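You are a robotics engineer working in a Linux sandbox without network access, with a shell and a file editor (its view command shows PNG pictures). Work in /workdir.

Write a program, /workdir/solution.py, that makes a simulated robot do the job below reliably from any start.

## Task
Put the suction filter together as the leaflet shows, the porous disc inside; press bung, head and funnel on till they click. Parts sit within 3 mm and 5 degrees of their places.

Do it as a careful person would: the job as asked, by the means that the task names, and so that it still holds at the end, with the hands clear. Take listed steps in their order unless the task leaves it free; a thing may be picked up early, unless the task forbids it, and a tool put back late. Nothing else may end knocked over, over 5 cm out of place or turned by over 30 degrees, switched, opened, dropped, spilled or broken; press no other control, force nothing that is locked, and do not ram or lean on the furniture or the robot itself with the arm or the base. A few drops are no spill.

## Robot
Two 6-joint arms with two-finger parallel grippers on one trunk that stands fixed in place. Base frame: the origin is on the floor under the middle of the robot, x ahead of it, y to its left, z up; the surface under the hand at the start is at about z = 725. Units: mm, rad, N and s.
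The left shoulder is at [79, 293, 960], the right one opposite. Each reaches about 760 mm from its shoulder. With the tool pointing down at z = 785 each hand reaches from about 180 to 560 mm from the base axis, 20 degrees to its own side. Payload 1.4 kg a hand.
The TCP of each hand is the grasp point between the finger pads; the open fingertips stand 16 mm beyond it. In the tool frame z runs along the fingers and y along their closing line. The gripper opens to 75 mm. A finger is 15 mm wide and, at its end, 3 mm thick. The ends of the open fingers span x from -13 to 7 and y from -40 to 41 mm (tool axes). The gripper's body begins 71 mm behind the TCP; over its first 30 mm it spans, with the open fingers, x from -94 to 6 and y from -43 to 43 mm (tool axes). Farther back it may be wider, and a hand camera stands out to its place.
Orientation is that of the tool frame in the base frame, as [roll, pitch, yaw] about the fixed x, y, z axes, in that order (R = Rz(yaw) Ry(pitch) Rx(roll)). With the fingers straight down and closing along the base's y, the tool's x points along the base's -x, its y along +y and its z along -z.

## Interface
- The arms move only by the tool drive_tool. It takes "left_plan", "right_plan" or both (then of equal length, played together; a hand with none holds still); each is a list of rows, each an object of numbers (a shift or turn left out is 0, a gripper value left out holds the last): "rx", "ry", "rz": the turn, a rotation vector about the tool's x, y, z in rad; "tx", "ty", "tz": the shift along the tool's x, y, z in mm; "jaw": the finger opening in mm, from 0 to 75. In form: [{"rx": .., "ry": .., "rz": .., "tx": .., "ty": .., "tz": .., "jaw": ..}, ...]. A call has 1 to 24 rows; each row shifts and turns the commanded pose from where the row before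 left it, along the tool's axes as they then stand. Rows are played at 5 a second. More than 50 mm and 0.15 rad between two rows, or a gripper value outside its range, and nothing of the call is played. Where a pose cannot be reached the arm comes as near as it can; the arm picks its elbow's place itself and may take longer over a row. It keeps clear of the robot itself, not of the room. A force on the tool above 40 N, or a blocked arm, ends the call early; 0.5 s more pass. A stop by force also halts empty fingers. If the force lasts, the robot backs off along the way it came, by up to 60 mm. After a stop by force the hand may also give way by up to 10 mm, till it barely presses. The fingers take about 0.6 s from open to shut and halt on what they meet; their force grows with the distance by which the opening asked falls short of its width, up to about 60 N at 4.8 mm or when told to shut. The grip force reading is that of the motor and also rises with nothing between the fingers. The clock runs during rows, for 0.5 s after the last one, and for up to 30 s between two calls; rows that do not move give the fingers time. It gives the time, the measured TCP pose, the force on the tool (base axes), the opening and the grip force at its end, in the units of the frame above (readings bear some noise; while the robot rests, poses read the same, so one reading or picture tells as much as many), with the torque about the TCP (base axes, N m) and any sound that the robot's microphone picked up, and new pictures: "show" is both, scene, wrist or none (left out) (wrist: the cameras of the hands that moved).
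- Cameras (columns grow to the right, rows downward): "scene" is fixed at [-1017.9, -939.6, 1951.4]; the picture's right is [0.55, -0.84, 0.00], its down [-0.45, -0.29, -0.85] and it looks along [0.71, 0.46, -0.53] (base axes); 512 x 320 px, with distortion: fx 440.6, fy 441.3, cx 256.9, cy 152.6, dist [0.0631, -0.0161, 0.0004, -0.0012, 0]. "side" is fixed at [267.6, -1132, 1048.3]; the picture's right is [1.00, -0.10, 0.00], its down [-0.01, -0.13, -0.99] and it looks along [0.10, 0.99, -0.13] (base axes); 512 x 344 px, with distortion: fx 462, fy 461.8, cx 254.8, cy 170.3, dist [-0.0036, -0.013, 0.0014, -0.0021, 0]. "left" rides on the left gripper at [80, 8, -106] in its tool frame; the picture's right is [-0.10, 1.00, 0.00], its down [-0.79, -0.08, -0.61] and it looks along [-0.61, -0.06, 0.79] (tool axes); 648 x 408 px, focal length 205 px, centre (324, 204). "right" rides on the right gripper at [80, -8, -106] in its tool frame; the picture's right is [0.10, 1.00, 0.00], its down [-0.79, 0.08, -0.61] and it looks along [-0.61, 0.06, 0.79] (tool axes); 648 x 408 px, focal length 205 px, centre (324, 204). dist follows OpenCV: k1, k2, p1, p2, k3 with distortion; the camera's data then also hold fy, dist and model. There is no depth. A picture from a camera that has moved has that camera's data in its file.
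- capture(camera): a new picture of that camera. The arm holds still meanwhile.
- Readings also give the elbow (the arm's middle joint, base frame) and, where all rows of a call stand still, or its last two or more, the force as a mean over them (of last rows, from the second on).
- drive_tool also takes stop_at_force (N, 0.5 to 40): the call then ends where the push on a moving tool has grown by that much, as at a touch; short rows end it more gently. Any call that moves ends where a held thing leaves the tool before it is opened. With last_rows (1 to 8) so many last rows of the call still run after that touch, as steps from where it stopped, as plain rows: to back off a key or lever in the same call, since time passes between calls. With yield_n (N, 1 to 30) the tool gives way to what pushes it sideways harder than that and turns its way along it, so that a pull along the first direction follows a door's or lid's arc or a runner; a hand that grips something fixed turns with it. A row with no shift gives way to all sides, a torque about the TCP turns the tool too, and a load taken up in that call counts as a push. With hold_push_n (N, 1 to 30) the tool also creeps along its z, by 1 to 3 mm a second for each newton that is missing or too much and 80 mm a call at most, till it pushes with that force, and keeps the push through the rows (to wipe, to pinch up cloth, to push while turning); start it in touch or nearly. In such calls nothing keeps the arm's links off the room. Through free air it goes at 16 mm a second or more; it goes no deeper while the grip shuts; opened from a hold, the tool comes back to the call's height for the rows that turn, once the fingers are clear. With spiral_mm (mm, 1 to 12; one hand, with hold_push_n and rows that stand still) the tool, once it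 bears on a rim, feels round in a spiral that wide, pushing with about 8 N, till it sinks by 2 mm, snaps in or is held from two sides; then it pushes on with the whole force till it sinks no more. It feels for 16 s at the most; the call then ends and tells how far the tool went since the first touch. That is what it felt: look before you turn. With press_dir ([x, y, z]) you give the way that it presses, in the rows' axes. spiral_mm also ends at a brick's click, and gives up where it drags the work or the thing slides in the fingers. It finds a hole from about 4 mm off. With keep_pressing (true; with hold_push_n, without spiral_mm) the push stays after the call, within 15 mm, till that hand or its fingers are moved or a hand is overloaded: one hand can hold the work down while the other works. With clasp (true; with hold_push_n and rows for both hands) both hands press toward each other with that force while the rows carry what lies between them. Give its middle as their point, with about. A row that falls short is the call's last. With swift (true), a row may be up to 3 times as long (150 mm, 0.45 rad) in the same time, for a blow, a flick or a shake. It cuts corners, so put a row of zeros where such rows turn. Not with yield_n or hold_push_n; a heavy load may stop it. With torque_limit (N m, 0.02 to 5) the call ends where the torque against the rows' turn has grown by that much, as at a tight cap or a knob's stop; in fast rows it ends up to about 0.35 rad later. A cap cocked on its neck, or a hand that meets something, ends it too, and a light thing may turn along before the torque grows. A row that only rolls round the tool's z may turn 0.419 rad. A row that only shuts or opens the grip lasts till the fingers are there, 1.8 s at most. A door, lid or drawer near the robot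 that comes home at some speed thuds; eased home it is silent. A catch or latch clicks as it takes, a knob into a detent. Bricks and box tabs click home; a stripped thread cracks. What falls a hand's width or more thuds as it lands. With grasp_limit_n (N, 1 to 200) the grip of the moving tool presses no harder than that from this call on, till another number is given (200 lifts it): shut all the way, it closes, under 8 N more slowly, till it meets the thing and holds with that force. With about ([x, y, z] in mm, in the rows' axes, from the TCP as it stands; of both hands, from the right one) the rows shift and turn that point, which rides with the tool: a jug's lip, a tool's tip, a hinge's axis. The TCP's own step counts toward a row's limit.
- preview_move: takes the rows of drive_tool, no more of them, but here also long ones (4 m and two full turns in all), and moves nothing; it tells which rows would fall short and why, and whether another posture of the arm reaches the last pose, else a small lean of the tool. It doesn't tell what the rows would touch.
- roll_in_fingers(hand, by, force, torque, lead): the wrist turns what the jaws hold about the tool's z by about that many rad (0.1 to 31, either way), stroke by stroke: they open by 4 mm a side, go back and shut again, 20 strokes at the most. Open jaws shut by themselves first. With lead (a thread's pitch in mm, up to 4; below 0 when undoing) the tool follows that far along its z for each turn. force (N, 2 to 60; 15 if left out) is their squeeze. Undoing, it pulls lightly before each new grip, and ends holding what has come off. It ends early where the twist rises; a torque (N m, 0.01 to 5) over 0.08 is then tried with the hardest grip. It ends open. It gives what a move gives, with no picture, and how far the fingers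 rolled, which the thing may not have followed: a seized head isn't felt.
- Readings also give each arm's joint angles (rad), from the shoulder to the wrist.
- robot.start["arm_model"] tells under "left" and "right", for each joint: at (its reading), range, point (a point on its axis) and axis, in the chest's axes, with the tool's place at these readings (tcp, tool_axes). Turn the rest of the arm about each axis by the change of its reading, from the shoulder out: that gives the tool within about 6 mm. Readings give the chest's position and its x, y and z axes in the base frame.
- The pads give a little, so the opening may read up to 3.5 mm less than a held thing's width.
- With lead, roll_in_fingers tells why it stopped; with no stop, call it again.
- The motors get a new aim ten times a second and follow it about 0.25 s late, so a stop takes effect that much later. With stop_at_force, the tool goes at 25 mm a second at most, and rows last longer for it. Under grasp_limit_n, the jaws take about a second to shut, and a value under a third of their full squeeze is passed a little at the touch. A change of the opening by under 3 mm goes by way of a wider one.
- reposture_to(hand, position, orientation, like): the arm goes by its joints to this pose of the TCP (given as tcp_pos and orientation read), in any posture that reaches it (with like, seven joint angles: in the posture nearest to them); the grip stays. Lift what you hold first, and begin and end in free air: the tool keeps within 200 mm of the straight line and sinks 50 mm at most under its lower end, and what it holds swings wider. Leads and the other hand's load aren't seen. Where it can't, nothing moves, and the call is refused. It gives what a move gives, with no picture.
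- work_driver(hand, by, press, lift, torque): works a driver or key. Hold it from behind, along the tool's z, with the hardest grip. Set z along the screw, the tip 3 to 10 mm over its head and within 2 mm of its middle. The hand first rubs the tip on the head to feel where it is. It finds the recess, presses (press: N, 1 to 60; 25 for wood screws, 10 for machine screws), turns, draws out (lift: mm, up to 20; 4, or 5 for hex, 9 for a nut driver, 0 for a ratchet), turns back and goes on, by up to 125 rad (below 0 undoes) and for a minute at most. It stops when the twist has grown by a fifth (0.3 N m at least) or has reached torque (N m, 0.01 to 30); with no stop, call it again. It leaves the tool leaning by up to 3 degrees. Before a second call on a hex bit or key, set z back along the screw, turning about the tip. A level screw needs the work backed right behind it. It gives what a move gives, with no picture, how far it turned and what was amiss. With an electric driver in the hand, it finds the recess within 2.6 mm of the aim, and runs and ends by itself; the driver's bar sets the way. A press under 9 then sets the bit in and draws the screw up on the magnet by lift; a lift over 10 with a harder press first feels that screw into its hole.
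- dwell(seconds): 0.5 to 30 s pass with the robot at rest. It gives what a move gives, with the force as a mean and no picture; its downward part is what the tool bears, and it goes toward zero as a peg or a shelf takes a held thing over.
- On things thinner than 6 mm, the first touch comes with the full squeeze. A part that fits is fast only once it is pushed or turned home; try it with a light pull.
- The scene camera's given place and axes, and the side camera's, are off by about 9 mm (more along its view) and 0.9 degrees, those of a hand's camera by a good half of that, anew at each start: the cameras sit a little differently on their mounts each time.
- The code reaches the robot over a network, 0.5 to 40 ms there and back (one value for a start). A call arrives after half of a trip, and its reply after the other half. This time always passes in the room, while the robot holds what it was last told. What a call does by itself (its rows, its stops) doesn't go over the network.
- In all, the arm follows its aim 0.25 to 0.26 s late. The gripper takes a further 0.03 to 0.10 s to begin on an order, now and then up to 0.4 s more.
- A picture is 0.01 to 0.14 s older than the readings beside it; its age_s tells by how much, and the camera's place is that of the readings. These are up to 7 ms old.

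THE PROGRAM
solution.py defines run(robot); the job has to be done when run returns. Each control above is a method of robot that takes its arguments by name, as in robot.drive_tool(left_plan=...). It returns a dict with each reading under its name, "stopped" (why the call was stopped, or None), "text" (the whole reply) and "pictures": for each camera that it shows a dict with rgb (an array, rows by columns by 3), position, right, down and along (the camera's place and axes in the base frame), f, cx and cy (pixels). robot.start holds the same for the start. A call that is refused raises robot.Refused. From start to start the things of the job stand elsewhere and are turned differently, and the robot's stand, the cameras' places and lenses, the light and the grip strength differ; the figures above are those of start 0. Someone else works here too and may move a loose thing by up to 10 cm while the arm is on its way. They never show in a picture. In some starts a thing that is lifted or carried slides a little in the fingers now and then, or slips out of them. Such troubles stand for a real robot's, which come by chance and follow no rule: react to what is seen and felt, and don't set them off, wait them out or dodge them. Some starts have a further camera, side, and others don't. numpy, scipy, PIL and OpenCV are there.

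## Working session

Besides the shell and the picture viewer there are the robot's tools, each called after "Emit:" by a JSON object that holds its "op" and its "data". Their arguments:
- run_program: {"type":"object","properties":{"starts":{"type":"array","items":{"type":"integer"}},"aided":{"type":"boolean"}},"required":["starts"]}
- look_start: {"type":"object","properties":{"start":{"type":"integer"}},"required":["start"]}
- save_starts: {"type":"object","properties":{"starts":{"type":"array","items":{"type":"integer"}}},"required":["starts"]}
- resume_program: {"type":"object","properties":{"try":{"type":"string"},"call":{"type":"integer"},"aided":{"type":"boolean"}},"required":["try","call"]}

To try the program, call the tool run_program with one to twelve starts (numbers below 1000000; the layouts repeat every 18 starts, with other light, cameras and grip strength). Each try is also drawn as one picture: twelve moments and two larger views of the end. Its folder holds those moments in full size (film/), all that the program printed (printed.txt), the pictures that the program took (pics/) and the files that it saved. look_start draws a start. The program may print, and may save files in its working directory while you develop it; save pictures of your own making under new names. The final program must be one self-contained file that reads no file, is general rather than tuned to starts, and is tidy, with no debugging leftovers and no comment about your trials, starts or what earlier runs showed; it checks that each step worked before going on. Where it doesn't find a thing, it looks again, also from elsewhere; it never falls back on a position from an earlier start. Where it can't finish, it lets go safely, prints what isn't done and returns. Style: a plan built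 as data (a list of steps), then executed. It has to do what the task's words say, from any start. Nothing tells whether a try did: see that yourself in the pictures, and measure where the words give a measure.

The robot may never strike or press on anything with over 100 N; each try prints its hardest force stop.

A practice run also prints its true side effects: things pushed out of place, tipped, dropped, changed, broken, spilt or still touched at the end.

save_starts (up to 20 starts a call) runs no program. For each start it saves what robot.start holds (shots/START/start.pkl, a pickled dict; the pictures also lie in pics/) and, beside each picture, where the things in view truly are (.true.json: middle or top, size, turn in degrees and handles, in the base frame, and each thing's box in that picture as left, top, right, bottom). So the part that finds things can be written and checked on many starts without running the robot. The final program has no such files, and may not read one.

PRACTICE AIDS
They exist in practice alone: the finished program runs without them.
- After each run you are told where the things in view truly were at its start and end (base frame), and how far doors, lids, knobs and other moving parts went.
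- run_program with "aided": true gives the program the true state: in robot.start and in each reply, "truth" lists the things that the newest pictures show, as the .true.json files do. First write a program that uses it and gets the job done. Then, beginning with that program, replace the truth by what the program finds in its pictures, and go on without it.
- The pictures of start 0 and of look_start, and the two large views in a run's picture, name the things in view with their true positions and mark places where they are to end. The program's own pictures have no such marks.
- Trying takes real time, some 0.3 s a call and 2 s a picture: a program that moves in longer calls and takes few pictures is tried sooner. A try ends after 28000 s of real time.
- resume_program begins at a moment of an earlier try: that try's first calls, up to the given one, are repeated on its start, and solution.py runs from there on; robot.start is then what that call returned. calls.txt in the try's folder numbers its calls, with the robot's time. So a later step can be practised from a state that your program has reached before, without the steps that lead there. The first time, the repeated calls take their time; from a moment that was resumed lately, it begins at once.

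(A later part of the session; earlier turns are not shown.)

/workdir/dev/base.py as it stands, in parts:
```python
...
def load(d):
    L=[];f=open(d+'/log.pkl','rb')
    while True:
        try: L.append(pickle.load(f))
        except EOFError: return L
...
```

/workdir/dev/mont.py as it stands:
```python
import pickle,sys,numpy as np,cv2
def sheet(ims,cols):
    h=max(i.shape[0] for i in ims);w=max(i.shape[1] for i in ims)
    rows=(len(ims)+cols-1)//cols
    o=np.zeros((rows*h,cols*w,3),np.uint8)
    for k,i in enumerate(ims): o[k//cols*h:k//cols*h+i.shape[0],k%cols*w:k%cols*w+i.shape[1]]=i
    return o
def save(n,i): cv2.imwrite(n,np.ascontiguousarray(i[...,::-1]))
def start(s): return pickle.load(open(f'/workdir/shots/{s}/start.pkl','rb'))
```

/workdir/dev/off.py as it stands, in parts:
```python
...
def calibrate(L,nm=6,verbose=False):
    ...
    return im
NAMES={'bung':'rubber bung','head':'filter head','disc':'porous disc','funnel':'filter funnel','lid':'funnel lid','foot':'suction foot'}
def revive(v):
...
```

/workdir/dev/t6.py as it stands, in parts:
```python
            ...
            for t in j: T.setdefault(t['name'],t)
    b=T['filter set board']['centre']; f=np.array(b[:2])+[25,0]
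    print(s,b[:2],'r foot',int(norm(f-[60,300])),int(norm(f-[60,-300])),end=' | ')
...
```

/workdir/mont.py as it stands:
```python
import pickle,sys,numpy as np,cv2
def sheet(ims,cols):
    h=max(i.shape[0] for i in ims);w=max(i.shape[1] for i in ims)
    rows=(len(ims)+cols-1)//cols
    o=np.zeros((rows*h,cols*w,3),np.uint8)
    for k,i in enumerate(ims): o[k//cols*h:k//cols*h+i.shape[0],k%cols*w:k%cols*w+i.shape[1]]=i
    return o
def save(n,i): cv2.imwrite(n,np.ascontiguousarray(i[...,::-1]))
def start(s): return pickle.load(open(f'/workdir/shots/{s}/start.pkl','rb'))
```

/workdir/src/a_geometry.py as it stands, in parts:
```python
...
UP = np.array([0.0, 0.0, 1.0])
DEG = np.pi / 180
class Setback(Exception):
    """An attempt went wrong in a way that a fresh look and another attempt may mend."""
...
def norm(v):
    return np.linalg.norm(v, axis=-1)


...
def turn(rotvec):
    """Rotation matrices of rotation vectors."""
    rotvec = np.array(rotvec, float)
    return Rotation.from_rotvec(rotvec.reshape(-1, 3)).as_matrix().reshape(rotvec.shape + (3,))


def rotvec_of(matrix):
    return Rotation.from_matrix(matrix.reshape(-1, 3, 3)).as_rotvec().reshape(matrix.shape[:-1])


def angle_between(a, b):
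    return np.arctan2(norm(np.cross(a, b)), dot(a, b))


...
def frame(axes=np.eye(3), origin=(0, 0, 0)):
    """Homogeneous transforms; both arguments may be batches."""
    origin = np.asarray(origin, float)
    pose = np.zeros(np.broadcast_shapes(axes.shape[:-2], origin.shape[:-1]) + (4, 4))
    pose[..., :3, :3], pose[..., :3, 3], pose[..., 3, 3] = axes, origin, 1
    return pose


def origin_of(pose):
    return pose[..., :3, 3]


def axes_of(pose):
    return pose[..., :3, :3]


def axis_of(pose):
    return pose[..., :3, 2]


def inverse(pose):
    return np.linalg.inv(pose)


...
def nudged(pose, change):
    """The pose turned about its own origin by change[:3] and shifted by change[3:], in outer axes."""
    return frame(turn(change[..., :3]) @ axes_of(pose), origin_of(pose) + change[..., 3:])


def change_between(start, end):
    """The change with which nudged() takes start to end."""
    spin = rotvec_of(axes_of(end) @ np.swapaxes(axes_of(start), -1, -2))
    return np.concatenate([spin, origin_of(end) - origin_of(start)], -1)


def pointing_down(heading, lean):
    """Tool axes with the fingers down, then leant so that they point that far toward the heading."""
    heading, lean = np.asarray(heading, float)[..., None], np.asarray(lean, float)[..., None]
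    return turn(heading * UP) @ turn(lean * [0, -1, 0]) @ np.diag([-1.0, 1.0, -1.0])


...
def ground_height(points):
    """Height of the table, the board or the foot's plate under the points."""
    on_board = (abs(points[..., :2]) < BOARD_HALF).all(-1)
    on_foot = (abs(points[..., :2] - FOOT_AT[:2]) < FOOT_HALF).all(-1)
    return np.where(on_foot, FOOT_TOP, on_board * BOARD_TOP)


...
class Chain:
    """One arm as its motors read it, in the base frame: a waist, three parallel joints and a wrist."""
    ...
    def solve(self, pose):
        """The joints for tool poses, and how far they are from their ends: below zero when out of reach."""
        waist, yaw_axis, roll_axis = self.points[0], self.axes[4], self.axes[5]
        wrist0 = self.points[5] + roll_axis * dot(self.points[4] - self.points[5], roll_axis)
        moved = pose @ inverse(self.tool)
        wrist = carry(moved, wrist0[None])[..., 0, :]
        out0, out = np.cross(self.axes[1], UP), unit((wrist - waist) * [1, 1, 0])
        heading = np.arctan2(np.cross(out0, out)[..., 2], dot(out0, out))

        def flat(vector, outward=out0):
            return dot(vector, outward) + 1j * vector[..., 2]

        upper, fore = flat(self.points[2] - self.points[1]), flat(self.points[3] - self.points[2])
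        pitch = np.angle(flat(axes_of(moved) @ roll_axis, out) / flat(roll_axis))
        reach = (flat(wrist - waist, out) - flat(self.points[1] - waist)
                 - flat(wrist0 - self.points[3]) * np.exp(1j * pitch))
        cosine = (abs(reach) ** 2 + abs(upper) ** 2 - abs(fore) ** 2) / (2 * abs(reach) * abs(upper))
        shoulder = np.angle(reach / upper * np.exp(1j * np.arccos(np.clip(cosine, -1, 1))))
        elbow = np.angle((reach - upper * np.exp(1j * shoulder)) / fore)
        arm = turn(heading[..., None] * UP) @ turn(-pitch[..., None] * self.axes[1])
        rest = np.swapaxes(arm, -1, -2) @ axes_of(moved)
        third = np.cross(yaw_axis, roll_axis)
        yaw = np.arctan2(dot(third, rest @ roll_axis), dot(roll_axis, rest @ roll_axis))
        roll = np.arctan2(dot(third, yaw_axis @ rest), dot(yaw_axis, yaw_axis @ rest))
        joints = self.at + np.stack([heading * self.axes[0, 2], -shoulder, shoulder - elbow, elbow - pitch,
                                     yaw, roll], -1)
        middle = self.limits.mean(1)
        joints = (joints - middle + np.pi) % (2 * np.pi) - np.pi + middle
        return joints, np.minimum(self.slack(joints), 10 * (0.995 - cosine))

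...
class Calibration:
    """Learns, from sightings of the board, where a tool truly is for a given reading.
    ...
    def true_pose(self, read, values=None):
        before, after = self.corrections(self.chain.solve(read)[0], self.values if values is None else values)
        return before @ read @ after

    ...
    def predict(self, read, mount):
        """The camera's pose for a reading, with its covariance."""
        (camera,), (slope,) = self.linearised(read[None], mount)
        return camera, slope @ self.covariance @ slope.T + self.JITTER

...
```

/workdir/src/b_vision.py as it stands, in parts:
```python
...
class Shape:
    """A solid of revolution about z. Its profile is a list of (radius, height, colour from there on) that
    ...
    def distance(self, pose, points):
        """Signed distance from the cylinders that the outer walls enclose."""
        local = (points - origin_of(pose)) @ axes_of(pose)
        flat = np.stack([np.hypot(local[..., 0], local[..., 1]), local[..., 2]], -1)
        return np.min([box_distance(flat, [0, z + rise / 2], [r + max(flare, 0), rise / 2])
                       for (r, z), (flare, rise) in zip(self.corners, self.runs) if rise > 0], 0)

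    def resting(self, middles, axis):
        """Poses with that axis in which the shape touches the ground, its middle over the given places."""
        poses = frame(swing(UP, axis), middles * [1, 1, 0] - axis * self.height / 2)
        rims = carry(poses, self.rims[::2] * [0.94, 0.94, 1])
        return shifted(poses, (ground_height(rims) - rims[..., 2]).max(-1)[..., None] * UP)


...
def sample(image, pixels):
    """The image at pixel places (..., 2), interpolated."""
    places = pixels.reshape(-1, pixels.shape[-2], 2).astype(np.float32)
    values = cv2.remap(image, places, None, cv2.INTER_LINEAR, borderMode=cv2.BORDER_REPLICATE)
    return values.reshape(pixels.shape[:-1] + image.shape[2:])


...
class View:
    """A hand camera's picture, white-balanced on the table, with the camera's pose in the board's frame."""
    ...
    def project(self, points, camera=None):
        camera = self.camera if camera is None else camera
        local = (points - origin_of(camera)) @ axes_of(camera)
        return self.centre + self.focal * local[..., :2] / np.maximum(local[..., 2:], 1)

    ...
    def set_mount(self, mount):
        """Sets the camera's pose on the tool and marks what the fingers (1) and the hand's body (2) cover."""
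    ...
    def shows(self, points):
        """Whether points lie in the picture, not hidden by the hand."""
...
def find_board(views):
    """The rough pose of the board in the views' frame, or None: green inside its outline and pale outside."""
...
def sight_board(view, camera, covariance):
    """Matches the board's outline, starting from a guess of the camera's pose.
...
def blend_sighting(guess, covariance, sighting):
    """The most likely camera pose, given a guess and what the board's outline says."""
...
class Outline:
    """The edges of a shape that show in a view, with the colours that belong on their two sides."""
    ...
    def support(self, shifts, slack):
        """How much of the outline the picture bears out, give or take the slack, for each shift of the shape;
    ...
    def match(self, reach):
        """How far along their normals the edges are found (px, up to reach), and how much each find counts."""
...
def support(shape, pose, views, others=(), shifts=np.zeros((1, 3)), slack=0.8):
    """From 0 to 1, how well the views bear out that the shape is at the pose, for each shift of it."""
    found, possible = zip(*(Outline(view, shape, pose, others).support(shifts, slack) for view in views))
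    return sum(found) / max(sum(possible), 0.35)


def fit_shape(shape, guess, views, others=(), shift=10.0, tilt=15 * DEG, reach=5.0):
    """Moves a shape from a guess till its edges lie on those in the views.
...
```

```bash
cd /workdir && sed -i 's/^FOOT_AT = .*/FOOT_AT = np.array([25.0, 0.0, BOARD_TOP])/; s/^FOOT_HALF = .*/FOOT_HALF = np.array([50.0, 70.0])/' src/a_geometry.py && cat > src/c_parts.py <<'E'
# ------------------------------------------------------------------------------------------------- parts

@dataclass(eq=False)
class Part:
    """A part of the filter; heights are measured from its lower end."""
    name: str
    shape: Shape
    colour: int = STEEL
    mark: float = 0          # height of the bulk of that colour
    seat: float = 0          # height of its place in the part under it
    entry: float = 0         # how deep it goes in
    clicks: bool = False
    grips: tuple = ()        # (radius, lower end, upper end) of each wall that the fingers may hold
    tips: tuple = ()         # heights to which the fingertips may reach when it is fitted, the best first
    rests: tuple = ()        # tilts in degrees, other than upright, at which it can lie


FOOT = Part("foot", Shape((16.4, 15, STEEL), (24, 15, STEEL), (24, 58, STEEL), (17.8, 58, STEEL), (16.4, 56, STEEL)))
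BUNG = Part("bung", Shape((6.2, 0, RED), (14.2, 0, RED), (16, 1.8, RED), (16, 16, RED), (22, 16, RED), (22, 29, RED),
                          (7.7, 29, RED), (6.2, 27.4, RED)),
            RED, mark=20, seat=42, entry=16, clicks=True, grips=((22, 16, 29),), tips=(18.5,), rests=(68, 90, 180))
HEAD = Part("head", Shape((0, 0, BLUE), (4.2, 0, BLUE), (5.5, 1.4, BLUE), (5.5, 40, BLUE), (28, 40, BLUE),
                          (28, 50, BLUE), (23.7, 50, BLUE), (23.7, 55.8, BLUE), (20.5, 55.8, BLUE), (20.5, 50, BLUE),
                          (0, 50, BLUE)),
            BLUE, mark=48, seat=-11, entry=40, clicks=True, grips=((28, 40, 50),), tips=(34,), rests=(61, 180))
DISC = Part("disc", Shape((0, 0, CREAM), (19, 0, CREAM), (20, 1, CREAM), (20, 11.2, CREAM), (0, 11.2, CREAM)),
            CREAM, mark=9, seat=50, entry=6, grips=((20, 1, 11),), tips=(4.5, 6.5))
FUNNEL = Part("funnel", Shape((24.2, 0, WHITE), (28.1, 0, BLUE), (28.1, 10.5, WHITE), (28.1, 75, WHITE),
                              (24.2, 75, WHITE)),
              BLUE, mark=5, seat=50, entry=6, clicks=True, grips=((28, 0, 75),), tips=(42, 54), rests=(90, 180))
LID = Part("lid", Shape((0, 0, YELLOW), (21.5, 0, YELLOW), (23, 1.5, YELLOW), (23, 8.4, YELLOW), (29, 8.4, YELLOW),
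                        (29, 11.2, YELLOW), (8.7, 11.2, YELLOW), (8.7, 27.8, YELLOW), (0, 27.8, YELLOW)),
           YELLOW, mark=12, seat=67, entry=8, grips=((8.7, 12, 28),), tips=(14,), rests=(140, 180))
PARTS = (BUNG, HEAD, DISC, FUNNEL, LID)

SEARCH_GRID = np.mgrid[-300:241:5.0, -420:421:5.0, 0:1][..., 0].transpose(1, 2, 0)
BORNE_OUT = 0.45


def tilted(tilt, count):
    """So many axes with that tilt (degrees), evenly spread around the vertical."""
    headings = np.linspace(0, 2 * np.pi, count if 0 < tilt < 180 else 1, endpoint=False)
    return turn(headings[:, None] * UP) @ turn([0, tilt * DEG, 0]) @ UP


def best_views(views, place, count):
    """The views that show a place and its surroundings best."""
    around = place + 20 * np.vstack([np.eye(3), -np.eye(3)])
    merits = [view.shows(around).mean() / norm(origin_of(view.camera) - place) for view in views]
    return [views[index] for index in np.argsort(merits)[::-1][:count] if merits[index] > 0]


def colour_spots(part, views, height, others):
    """Places at that height over the ground where the views agree on the part's colour, the likeliest first."""
    grid = SEARCH_GRID + (ground_height(SEARCH_GRID) + height)[..., None] * UP
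    shown = [view.shows(grid) for view in views]
    votes = sum(sample(view.colours[part.colour], view.project(grid)) * mask for view, mask in zip(views, shown))
    votes = cv2.GaussianBlur((votes / (sum(shown) + 0.5)) ** 2, (0, 0), 2)
    for shape, pose in others:
        votes[shape.distance(pose, grid) < 8] = 0
    spots = []
    while len(spots) < 4 and votes.max() > 0.004:
        spots.append(grid.reshape(-1, 3)[votes.argmax()])
        votes[norm(grid - spots[-1]) < 45] = 0
    return spots


def guesses_at(part, spot, axes, views, others):
    """For each axis, the resting pose near the spot that the views bear out best, with its support."""
    reach = 32 if part is FUNNEL else 16
    offsets = np.mgrid[-reach:reach + 1:4, -reach:reach + 1:4, 0:1].reshape(3, -1).T
    for axis in axes:
        poses = part.shape.resting(spot + offsets + axis * (part.shape.height / 2 - part.mark), axis)
        middle = poses[len(poses) // 2]
        scores = support(part.shape, middle, views, others, origin_of(poses) - origin_of(middle), slack=2.5)
        yield scores.max(), poses[scores.argmax()]


def detect(part, views, others):
    """Searches the views for a part; gives the best pose and its support."""
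    best = (None, 0.0)
    for tilt in (0,) + part.rests:
        axes = tilted(tilt, 16) if tilt else np.vstack([UP, tilted(14, 4)])
        lying = part.shape.resting(SEARCH_GRID[0, 0], axes[0])
        height = origin_of(lying)[2] + part.mark * axes[0, 2]
        guesses = [guess for spot in colour_spots(part, views, height, others)
                   for guess in guesses_at(part, spot, axes, best_views(views, spot, 3), others)]
        for _, guess in sorted(guesses, key=lambda each: -each[0])[:3]:
            near = best_views(views, part.shape.middle(guess), 4)
            pose = fit_shape(part.shape, guess, near, others, shift=(10, 10, 2))
            score = support(part.shape, pose, near, others)[0]
            debug("  ", part.name, tilt, round(_, 2), part.shape.middle(pose), axis_of(pose), round(score, 2))
            if score > best[1]:
                best = (pose, score)
    return best
E
cat > src/d_arm.py <<'E'
# -------------------------------------------------------------------------------------------------- arms

STILL = {"tx": 0.0}
ROW_KEYS = ("rx", "ry", "rz", "tx", "ty", "tz")


def camera_pose(picture):
    axes = np.array([picture["right"], picture["down"], picture["along"]]).T
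    return frame(turn(rotvec_of(axes)), picture["position"])


def rows_through(poses, pace):
    """Rows that lead evenly through the poses, with at most pace mm, or a like turn, in each."""
    poses = np.array(poses)
    legs = change_between(poses[:-1], poses[1:])
    marks = np.r_[0, np.cumsum(np.maximum(norm(legs[:, 3:]), 280 * norm(legs[:, :3])) + 1e-6)]
    places = np.interp(np.linspace(0, marks[-1], int(np.ceil(marks[-1] / pace)) + 1), marks, np.arange(len(marks)))
    leg = np.minimum(places.astype(int), len(legs) - 1)
    stops = nudged(poses[leg], legs[leg] * (places - leg)[:, None])
    steps = change_between(frame(), inverse(stops[:-1]) @ stops[1:])
    return [dict(zip(ROW_KEYS, step.tolist())) for step in steps]


class Arm:
    """Moves one hand, and looks through its camera, in the board's frame."""

    def __init__(self, robot, name):
        self.robot, self.name = robot, name
        self.side = 1 if name == "left" else -1
        self.chain = Chain(robot.start["arm_model"][name], robot.start["chest position"])
        self.calibration = Calibration(self.chain)
        self.note(robot.start)
        self.mount = self.nominal_mount = inverse(self.read) @ camera_pose(robot.start["pictures"][name])
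        self.held = self.hold = None

    def note(self, reply):
        self.reply = reply
        axes = Rotation.from_euler("xyz", reply[f"{self.name}_orientation"]).as_matrix()
        self.read = frame(axes, reply[f"{self.name}_tcp_pos"])
        self.jaw = reply[f"{self.name}_grip_width"]
        self.force = np.array(reply.get(f"{self.name}_mean force", reply[f"{self.name}_wrist_force"]))

    @property
    def pose(self):
        return self.calibration.true_pose(self.read)

    def play(self, rows, **options):
        """Plays rows; tells whether they ran to their end."""
        for first in range(0, len(rows), 24):
            self.note(self.robot.drive_tool(**{f"{self.name}_plan": rows[first:first + 24]}, **options))
            if self.reply["stopped"] or "out of reach" in self.reply["text"]:
                return False
        return True

    def reaches(self, reads):
        """Whether the robot says that it can go through these read poses."""
        rows = rows_through([self.read, *reads], 20)
        if len(rows) > 24:
            rows = rows_through([self.read, *reads], 20 * len(rows) / 23.5)
        return "fall short" not in self.robot.preview_move(**{f"{self.name}_plan": rows})["text"]

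    def travel(self, reads, pace=35):
        if not self.play(rows_through([self.read, *reads], pace)):
            raise Setback(f"the {self.name} arm was stopped: {self.reply['stopped'] or 'out of reach'}")

    def snapshot(self):
        """The view that came with the last reply, its camera placed as the robot reads it."""
        picture = self.reply["pictures"][self.name]
        read = frame(axes_of(camera_pose(picture) @ inverse(self.nominal_mount)), origin_of(self.read))
        view = View(picture, read, self.jaw, self.side)
        view.camera = read @ self.nominal_mount
        return view

    def learn(self, view):
        """Places a view's camera by the board's outline, and improves the calibration with it."""
        view.set_mount(self.mount)
        view.sighting = sight_board(view, *self.calibration.predict(view.read, self.mount))
        if view.sighting:
            self.calibration.learn(view.read, self.mount, view.sighting)
        self.place(view)
        return view

    def place(self, view):
        view.camera = blend_sighting(self.calibration.true_pose(view.read) @ self.mount, Calibration.JITTER,
                                     view.sighting)

    def look(self):
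        self.play([STILL] * 2, show="wrist")
        return self.learn(self.snapshot())
E
cat > dev/prelude.py <<'E'
import os
os.environ['OMP_NUM_THREADS']='1'; os.environ['OPENBLAS_NUM_THREADS']='1'
E
cat > dev/build.py <<'E'
"""build.py dev [tail.py] | final"""
import sys,glob,re
src='\n\n'.join(open(f).read() for f in sorted(glob.glob('/workdir/src/*.py')))
if sys.argv[1]=='final':
    src=''.join(l for l in src.splitlines(True) if not re.match(r'\s*debug\w*\(',l))
else:
    src+='\n\n'+open('/workdir/dev/harness.py').read()
    if len(sys.argv)>2: src+='\n\n'+open(sys.argv[2]).read()
    src+='\n\nrun = wrap(run)\n'
open('/workdir/solution.py','w').write(src)
compile(src,'solution.py','exec'); print(len(src.splitlines()),'lines')
E
cat > dev/harness.py <<'E'
import sys, pickle, time, traceback, builtins
np.set_printoptions(suppress=True, linewidth=220, precision=2)
LOG = {'f': None, 'n': 0, 't': 0, 'rec': None, 'pic': 0}
def debug(*a):
    builtins.print(f"[{LOG['n']} {LOG['t']:.0f}s]", *a, file=LOG['f'] or sys.stdout, flush=True)
def print(*a):
    builtins.print(*a)
    if LOG['f']: debug('PRINT', *a)
def debug_draw(tag, v, items):
    im = cv2.resize(np.clip(v.rgb, 0, 255).astype(np.uint8), None, fx=2, fy=2, interpolation=cv2.INTER_CUBIC)
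    for k, (sh, p) in enumerate(items):
        o = Outline(v, sh, p, [x for j, x in enumerate(items) if j != k])
        for q in o.pixels * 2 + .5: cv2.circle(im, tuple((q * 16).round().astype(int)), 10, [(0, 255, 0), (255, 0, 255), (0, 255, 255)][min(k, 2)], -1, cv2.LINE_AA, 4)
    cv2.imwrite(f"d{LOG['n']:03d}_{tag}.jpg", np.ascontiguousarray(im[::-1, ::-1, ::-1]))
TN = {'bung': 'rubber bung', 'head': 'filter head', 'disc': 'porous disc', 'funnel': 'filter funnel', 'lid': 'funnel lid', 'foot': 'suction foot'}
def debug_truth(tag, part, pose):
    T = LOG['rec'].truth if LOG['rec'] else {}
    s = ''
    if TN[part.name] in T and 'filter set board' in T:
        b = T['filter set board']['centre']; t = T[TN[part.name]]
        s = f"true {np.array(t['centre']) - [b[0], b[1], 725]} tilt {t.get('tilt')} @{t['n']}"
    debug(tag, part.name, part.shape.middle(pose), 'tilt', round(float(angle_between(axis_of(pose), UP) / DEG), 1), axis_of(pose)[:2] / DEG, s)
class Rec:
    def __init__(s, robot):
        s.r = robot; s.start = robot.start; s.Refused = robot.Refused; s.f = open('log.pkl', 'wb'); s.truth = {}; s.put('start', {}, s.start)
    def put(s, n, k, r):
        pickle.dump((n, k, r), s.f); s.f.flush(); LOG['t'] = r.get('time', LOG['t'])
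        for t in r.get('truth') or []: s.truth[t['name']] = dict(t, n=LOG['n'])
        if r.get('stopped'): debug('STOPPED', r['stopped'])
        for l in r['text'].split('\n'):
            if any(w in l for w in ('sound', 'click', 'thud', 'microphone', 'out of reach', 'fall short')): debug('TEXT', l[:300])
    def __getattr__(s, n):
        def f(**k):
            r = getattr(s.r, n)(**k); LOG['n'] += 1; s.put(n, k, r); return r
        return f
def wrap(f):
    def g(robot):
        LOG['f'] = open('out.txt', 'w'); LOG['rec'] = Rec(robot); t = time.process_time()
        try: f(LOG['rec'])
        except Exception:
            debug(traceback.format_exc()); raise
        finally: debug('cpu', time.process_time() - t)
    return g
E
cat > dev/x_survey.py <<'E'
def run(robot):
    arms=[Arm(robot,n) for n in ('left','right')]
    views=[a.snapshot() for a in arms]
    board=find_board(views); debug(board)
    by=board[1,3]
    def P(x,y,z,h,l): return frame(pointing_down(h*DEG,l*DEG),[x,y,z])
    for a in arms: a.travel([P(260,a.side*400,980,0,0)])
    for a in arms:
        s=a.side
        for p in (P(310,by+s*270,930,-s*10,-10),P(320,by+s*70,930,-s*15,-10),P(440,by+s*230,930,-s*75,-5),P(260,s*400,980,0,0)):
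            debug(a.chain.solve(p),a.reaches([p]))
            if a.chain.solve(p)[1]>0:
                a.travel([p]); a.play([STILL]*2,show='wrist')
E
python dev/build.py dev dev/x_survey.py; df -h /workdir | tail -1
```

```text
891 lines
/dev/vda        252G  2.2G   79G   3% /
```

Emit:
{"op": "run_program", "data": {"starts": [0,1,2,4,5,6,7,8,9,10,12,15], "aided": true}}

```text
start 0: the program ran to its end; ended at 30 s after 26 calls; force stops 0; side effects: none; picture: runs/008_start0/film.png
truly, at the start (base frame, mm): porous disc middle [286.0, -27.0, 731.0], turned 170.0 degrees; funnel lid middle [364.0, -186.0, 747.0], turned 78.0 degrees; rubber bung middle [484.0, 229.0, 747.0], turned -126.0 degrees; filter head middle [535.0, -143.0, 761.0], turned 152.0 degrees; filter funnel middle [299.0, 176.0, 768.0], turned 101.0 degrees; suction foot middle [457.0, 40.0, 762.0], turned -90.0 degrees; filter set board middle [430.0, 40.0, 743.0], turned -90.0 degrees; suction filter leaflet middle [729.0, -31.0, 858.0], turned -93.0 degrees
truly, at the end (base frame, mm): porous disc middle [286.0, -27.0, 731.0], turned 170.0 degrees; funnel lid middle [364.0, -186.0, 747.0], turned 78.0 degrees; rubber bung middle [484.0, 229.0, 747.0], turned -126.0 degrees; filter head middle [535.0, -143.0, 761.0], turned 152.0 degrees; filter funnel middle [299.0, 176.0, 768.0], turned 101.0 degrees; folded teal t-shirt middle [424.0, -519.0, 754.0], turned -89.0 degrees; folded teal t-shirt middle [441.0, -514.0, 734.0], turned -91.0 degrees

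start 1: the program ran to its end; ended at 31 s after 26 calls; force stops 0; side effects: none; picture: runs/008_start1/film.png
truly, at the start (base frame, mm): porous disc middle [515.0, 267.0, 731.0], turned 90.0 degrees; funnel lid middle [323.0, -108.0, 747.0], turned 50.0 degrees; rubber bung middle [354.0, 148.0, 747.0], turned 89.0 degrees; filter head middle [351.0, -259.0, 761.0], turned -160.0 degrees; filter funnel middle [561.0, 29.0, 768.0], turned 2.0 degrees; suction foot middle [457.0, -10.0, 762.0], turned -90.0 degrees; filter set board middle [430.0, -10.0, 743.0], turned -90.0 degrees
truly, at the end (base frame, mm): porous disc middle [515.0, 267.0, 731.0], turned 90.0 degrees; funnel lid middle [323.0, -108.0, 747.0], turned 50.0 degrees; rubber bung middle [354.0, 148.0, 747.0], turned 89.0 degrees; filter head middle [351.0, -259.0, 761.0], turned -160.0 degrees; filter funnel middle [561.0, 29.0, 768.0], turned 2.0 degrees; folded teal t-shirt middle [424.0, -569.0, 754.0], turned -89.0 degrees; folded teal t-shirt middle [441.0, -564.0, 734.0], turned -91.0 degrees

start 2: the program ran to its end; ended at 27 s after 24 calls; force stops 0; side effects: none; picture: runs/008_start2/film.png
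truly, at the start (base frame, mm): porous disc middle [226.0, 34.0, 731.0], turned -64.0 degrees; funnel lid middle [249.0, -237.0, 744.0], turned 54.0 degrees; rubber bung middle [477.0, 237.0, 739.0], turned -180.0 degrees; filter head middle [468.0, 83.0, 761.0], turned -137.0 degrees; filter funnel middle [274.0, -123.0, 770.0], turned 62.0 degrees; suction foot middle [407.0, -60.0, 762.0], turned -90.0 degrees; filter set board middle [380.0, -60.0, 743.0], turned -90.0 degrees; suction filter leaflet middle [665.0, 24.0, 858.0], turned -90.0 degrees
truly, at the end (base frame, mm): porous disc middle [226.0, 34.0, 731.0], turned -64.0 degrees; funnel lid middle [249.0, -237.0, 744.0], turned 54.0 degrees; rubber bung middle [477.0, 237.0, 739.0], turned -180.0 degrees; filter head middle [468.0, 83.0, 761.0], turned -137.0 degrees; filter funnel middle [274.0, -123.0, 770.0], turned 62.0 degrees; folded teal t-shirt middle [374.0, -619.0, 754.0], turned -89.0 degrees; folded teal t-shirt middle [391.0, -614.0, 734.0], turned -91.0 degrees; suction foot middle [407.0, -60.0, 762.0], turned -90.0 degrees; filter set board middle [380.0, -60.0, 743.0], turned -90.0 degrees

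start 4: the program ran to its end; ended at 29 s after 26 calls; force stops 0; side effects: none; picture: runs/008_start4/film.png
truly, at the start (base frame, mm): porous disc middle [479.0, 214.0, 739.0], turned -143.0 degrees; funnel lid middle [249.0, 118.0, 744.0], turned -87.0 degrees; rubber bung middle [276.0, 4.0, 747.0], turned -167.0 degrees; filter head middle [429.0, -197.0, 761.0], turned 31.0 degrees; filter funnel middle [364.0, 260.0, 767.0], turned -132.0 degrees; suction foot middle [407.0, -10.0, 762.0], turned -90.0 degrees; filter set board middle [380.0, -10.0, 743.0], turned -90.0 degrees; suction filter leaflet middle [655.0, -74.0, 858.0], turned -80.0 degrees
truly, at the end (base frame, mm): porous disc middle [479.0, 214.0, 739.0], turned -143.0 degrees; funnel lid middle [249.0, 118.0, 744.0], turned -87.0 degrees; rubber bung middle [276.0, 4.0, 747.0], turned -167.0 degrees; filter head middle [429.0, -197.0, 761.0], turned 31.0 degrees; filter funnel middle [364.0, 260.0, 767.0], turned -132.0 degrees; folded teal t-shirt middle [374.0, -569.0, 754.0], turned -89.0 degrees; folded teal t-shirt middle [391.0, -564.0, 734.0], turned -91.0 degrees

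start 5: the program ran to its end; ended at 28 s after 26 calls; force stops 0; side effects: none; picture: runs/008_start5/film.png
truly, at the start (base frame, mm): porous disc middle [406.0, 99.0, 739.0], turned 175.0 degrees; funnel lid middle [387.0, -61.0, 747.0], turned 180.0 degrees; rubber bung middle [623.0, 268.0, 744.0], turned -80.0 degrees; filter head middle [551.0, -162.0, 761.0], turned 34.0 degrees; filter funnel middle [412.0, 250.0, 770.0], turned -13.0 degrees; folded teal t-shirt middle [474.0, -519.0, 754.0], turned -89.0 degrees; folded teal t-shirt middle [491.0, -514.0, 734.0], turned -91.0 degrees; suction foot middle [507.0, 40.0, 762.0], turned -90.0 degrees; filter set board middle [480.0, 40.0, 743.0], turned -90.0 degrees
truly, at the end (base frame, mm): porous disc middle [406.0, 99.0, 739.0], turned 175.0 degrees; funnel lid middle [387.0, -61.0, 747.0], turned 180.0 degrees; rubber bung middle [623.0, 268.0, 744.0], turned -80.0 degrees; filter head middle [551.0, -162.0, 761.0], turned 34.0 degrees; filter funnel middle [412.0, 250.0, 770.0], turned -13.0 degrees; folded teal t-shirt middle [474.0, -519.0, 754.0], turned -89.0 degrees; folded teal t-shirt middle [491.0, -514.0, 734.0], turned -91.0 degrees

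start 6: the program ran to its end; ended at 30 s after 26 calls; force stops 0; side effects: none; picture: runs/008_start6/film.png
truly, at the start (base frame, mm): porous disc middle [473.0, 53.0, 739.0], turned -68.0 degrees; funnel lid middle [392.0, -204.0, 747.0], turned 121.0 degrees; rubber bung middle [510.0, 159.0, 747.0], turned 134.0 degrees; filter head middle [402.0, -84.0, 761.0], turned -141.0 degrees; filter funnel middle [314.0, 87.0, 762.0], turned 153.0 degrees; suction foot middle [507.0, -60.0, 762.0], turned -90.0 degrees; filter set board middle [480.0, -60.0, 743.0], turned -90.0 degrees
truly, at the end (base frame, mm): porous disc middle [473.0, 53.0, 739.0], turned -68.0 degrees; funnel lid middle [392.0, -204.0, 747.0], turned 121.0 degrees; rubber bung middle [510.0, 159.0, 747.0], turned 134.0 degrees; filter head middle [402.0, -84.0, 761.0], turned -141.0 degrees; filter funnel middle [314.0, 87.0, 762.0], turned 153.0 degrees; folded teal t-shirt middle [474.0, -619.0, 754.0], turned -89.0 degrees; folded teal t-shirt middle [491.0, -614.0, 734.0], turned -91.0 degrees

start 7: the program ran to its end; ended at 27 s after 24 calls; force stops 0; side effects: none; picture: runs/008_start7/film.png
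truly, at the start (base frame, mm): porous disc middle [340.0, 194.0, 739.0], turned -103.0 degrees; funnel lid middle [301.0, 49.0, 744.0], turned -63.0 degrees; rubber bung middle [574.0, 196.0, 744.0], turned 126.0 degrees; filter head middle [352.0, -203.0, 761.0], turned 9.0 degrees; filter funnel middle [357.0, 314.0, 767.0], turned -33.0 degrees; filter set board middle [430.0, 40.0, 743.0], turned -90.0 degrees; suction foot middle [457.0, 40.0, 762.0], turned -90.0 degrees
truly, at the end (base frame, mm): porous disc middle [340.0, 194.0, 739.0], turned -103.0 degrees; funnel lid middle [301.0, 49.0, 744.0], turned -63.0 degrees; rubber bung middle [574.0, 196.0, 744.0], turned 126.0 degrees; filter head middle [352.0, -203.0, 761.0], turned 9.0 degrees; filter funnel middle [357.0, 314.0, 767.0], turned -33.0 degrees; folded teal t-shirt middle [424.0, -519.0, 754.0], turned -89.0 degrees; folded teal t-shirt middle [441.0, -514.0, 734.0], turned -91.0 degrees

start 8: the program ran to its end; ended at 29 s after 26 calls; force stops 0; side effects: none; picture: runs/008_start8/film.png
truly, at the start (base frame, mm): porous disc middle [311.0, -17.0, 738.0], turned 105.0 degrees; funnel lid middle [441.0, -204.0, 747.0], turned -141.0 degrees; rubber bung middle [299.0, 127.0, 743.0], turned 156.0 degrees; filter head middle [284.0, -199.0, 753.0], turned -158.0 degrees; filter funnel middle [450.0, 329.0, 762.0], turned -64.0 degrees; suction foot middle [457.0, 40.0, 762.0], turned -90.0 degrees; filter set board middle [430.0, 40.0, 743.0], turned -90.0 degrees
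truly, at the end (base frame, mm): porous disc middle [311.0, -17.0, 738.0], turned 105.0 degrees; funnel lid middle [441.0, -204.0, 747.0], turned -141.0 degrees; rubber bung middle [299.0, 127.0, 743.0], turned 156.0 degrees; filter head middle [284.0, -199.0, 753.0], turned -158.0 degrees; filter funnel middle [450.0, 329.0, 762.0], turned -64.0 degrees; folded teal t-shirt middle [424.0, -519.0, 754.0], turned -89.0 degrees; folded teal t-shirt middle [441.0, -514.0, 734.0], turned -91.0 degrees

start 9: the program ran to its end; ended at 30 s after 26 calls; force stops 0; side effects: none; picture: runs/008_start9/film.png
truly, at the start (base frame, mm): porous disc middle [363.0, 324.0, 731.0], turned 30.0 degrees; funnel lid middle [292.0, -155.0, 743.0], turned -31.0 degrees; rubber bung middle [316.0, -40.0, 747.0], turned 126.0 degrees; filter head middle [552.0, 79.0, 753.0], turned -92.0 degrees; filter funnel middle [508.0, 253.0, 770.0], turned 122.0 degrees; suction foot middle [457.0, 40.0, 762.0], turned -90.0 degrees; filter set board middle [430.0, 40.0, 743.0], turned -90.0 degrees
truly, at the end (base frame, mm): porous disc middle [363.0, 324.0, 731.0], turned 30.0 degrees; funnel lid middle [292.0, -155.0, 743.0], turned -31.0 degrees; rubber bung middle [316.0, -40.0, 747.0], turned 126.0 degrees; filter head middle [552.0, 79.0, 753.0], turned -92.0 degrees; filter funnel middle [508.0, 253.0, 770.0], turned 122.0 degrees; folded teal t-shirt middle [424.0, -519.0, 754.0], turned -89.0 degrees; folded teal t-shirt middle [441.0, -514.0, 734.0], turned -91.0 degrees

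start 10: the program ran to its end; ended at 28 s after 24 calls; force stops 0; side effects: none; picture: runs/008_start10/film.png
truly, at the start (base frame, mm): porous disc middle [389.0, 355.0, 735.0], turned 149.0 degrees; funnel lid middle [431.0, -41.0, 747.0], turned 69.0 degrees; rubber bung middle [336.0, 224.0, 744.0], turned 102.0 degrees; filter head middle [331.0, -156.0, 753.0], turned -64.0 degrees; filter funnel middle [511.0, 324.0, 770.0], turned 107.0 degrees; filter set board middle [480.0, 90.0, 743.0], turned -90.0 degrees; suction foot middle [507.0, 90.0, 762.0], turned -90.0 degrees
truly, at the end (base frame, mm): porous disc middle [389.0, 355.0, 735.0], turned 149.0 degrees; funnel lid middle [431.0, -41.0, 747.0], turned 69.0 degrees; rubber bung middle [336.0, 224.0, 744.0], turned 102.0 degrees; filter head middle [331.0, -156.0, 753.0], turned -64.0 degrees; filter funnel middle [511.0, 324.0, 770.0], turned 107.0 degrees; folded teal t-shirt middle [474.0, -469.0, 754.0], turned -89.0 degrees; folded teal t-shirt middle [491.0, -464.0, 734.0], turned -91.0 degrees

start 12: the program ran to its end; ended at 27 s after 24 calls; force stops 0; side effects: none; picture: runs/008_start12/film.png
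truly, at the start (base frame, mm): porous disc middle [294.0, 190.0, 731.0], turned 90.0 degrees; funnel lid middle [276.0, 75.0, 739.0], turned 114.0 degrees; rubber bung middle [330.0, 296.0, 747.0], turned -34.0 degrees; filter head middle [424.0, -172.0, 753.0], turned 61.0 degrees; filter funnel middle [521.0, 325.0, 770.0], turned 30.0 degrees; filter set board middle [430.0, 90.0, 743.0], turned -90.0 degrees; suction foot middle [457.0, 90.0, 762.0], turned -90.0 degrees
truly, at the end (base frame, mm): porous disc middle [294.0, 190.0, 731.0], turned 90.0 degrees; funnel lid middle [276.0, 75.0, 739.0], turned 114.0 degrees; rubber bung middle [330.0, 296.0, 747.0], turned -34.0 degrees; filter head middle [424.0, -172.0, 753.0], turned 61.0 degrees; filter funnel middle [521.0, 325.0, 770.0], turned 30.0 degrees; folded teal t-shirt middle [424.0, -469.0, 754.0], turned -89.0 degrees; folded teal t-shirt middle [441.0, -464.0, 734.0], turned -91.0 degrees; suction foot middle [457.0, 90.0, 762.0], turned -90.0 degrees; filter set board middle [430.0, 90.0, 743.0], turned -90.0 degrees

start 15: the program ran to its end; ended at 30 s after 26 calls; force stops 0; side effects: none; picture: runs/008_start15/film.png
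truly, at the start (base frame, mm): porous disc middle [446.0, 183.0, 739.0], turned 177.0 degrees; funnel lid middle [334.0, -184.0, 747.0], turned 66.0 degrees; rubber bung middle [493.0, -28.0, 747.0], turned 180.0 degrees; filter head middle [273.0, -304.0, 761.0], turned -155.0 degrees; filter funnel middle [243.0, -61.0, 767.0], turned 82.0 degrees; suction foot middle [407.0, -60.0, 762.0], turned -90.0 degrees; filter set board middle [380.0, -60.0, 743.0], turned -90.0 degrees; suction filter leaflet middle [677.0, -110.0, 858.0], turned -89.0 degrees; folded teal t-shirt middle [374.0, -619.0, 754.0], turned -89.0 degrees; folded teal t-shirt middle [391.0, -614.0, 734.0], turned -91.0 degrees
truly, at the end (base frame, mm): porous disc middle [446.0, 183.0, 739.0], turned 177.0 degrees; funnel lid middle [334.0, -184.0, 747.0], turned 66.0 degrees; rubber bung middle [493.0, -28.0, 747.0], turned 180.0 degrees; filter head middle [273.0, -304.0, 761.0], turned -155.0 degrees; filter funnel middle [243.0, -61.0, 767.0], turned 82.0 degrees; folded teal t-shirt middle [374.0, -619.0, 754.0], turned -89.0 degrees; folded teal t-shirt middle [391.0, -614.0, 734.0], turned -91.0 degrees; suction foot middle [407.0, -60.0, 762.0], turned -90.0 degrees; filter set board middle [380.0, -60.0, 743.0], turned -90.0 degrees
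```

```bash
cd /workdir/dev && cat ../runs/008_start2/out.txt && cat >> off.py <<'E'
VERBOSE=[0]
def debug(*a):
    if VERBOSE[0]: print(*a)
def debug_draw(*a): pass
def debug_truth(*a): pass
def truth_of(L):
    T={}
    for n,k,r in L:
        for t in r.get('truth') or []: T.setdefault(t['name'],t)
    return T
E
cat > t7.py <<'E'
from off import *
ims=[]
for s in (0,2,12):
    L=load(f'../runs/008_start{s}'); V,C,b=calibrate(L); T=truth_of(L)
    for v in (V['left'][1],V['left'][2],V['right'][2]):
        ims.append(np.clip(v.rgb,0,255).astype(np.uint8)[::-1,::-1]); 
    for v in (V['left'][1],V['left'][2],V['right'][2]):
        c=v.colours; ims.append((np.stack([c[RED]+c[YELLOW]+c[CREAM],c[YELLOW]+c[CREAM]+.2*v.cover,c[BLUE]+c[CREAM]],-1).clip(0,1)*255).astype(np.uint8)[::-1,::-1])
save('../v/a.png',cv2.resize(sheet(ims,3),None,fx=.75,fy=.75,interpolation=cv2.INTER_AREA))
E
python t7.py
```

```text
[0 0s] [[  1.   0.   0. 370.]
 [  0.   1.   0. -60.]
 [  0.   0.   1. 725.]
 [  0.   0.   0.   1.]]
[3 5s] (array([0.31, 0.32, 1.7 , 1.3 , 1.55, 0.13]), np.float64(0.23823765538876152)) True
[6 8s] TEXT left hand would fall short: row 11 (row 11: joint 4 at its end (1 is at the shoulder); short by 9.0 mm and 0.0 rad; no clear posture reaches the last pose from here; it does with the tool turned by [-0.244, 0.07, 0.052] rad about the base axes)
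[6 8s] (array([0.75, 0.81, 0.93, 1.55, 1.49, 0.48]), np.float64(-0.018158199095781535)) False
[7 8s] (array([ 0.44,  0.69,  1.11,  1.4 ,  1.64, -0.87]), np.float64(0.13798335532911277)) True
[10 11s] (array([-0.39, -0.03,  1.86,  1.32,  1.57, -0.39]), np.float64(0.2194136820144974)) True
[13 15s] (array([-0.05,  0.26,  1.77,  1.28,  1.61, -0.22]), np.float64(0.25906078712413794)) True
[16 17s] (array([0.52, 0.48, 1.47, 1.36, 1.53, 0.25]), np.float64(0.17445174182090795)) True
[19 20s] (array([ 0.17,  0.52,  1.38,  1.28,  1.65, -1.14]), np.float64(0.2591222811041456)) True
[22 23s] (array([-0.39, -0.03,  1.86,  1.32,  1.57, -0.39]), np.float64(0.21964322936749325)) True
[24 26s] cpu 1.161561343
```

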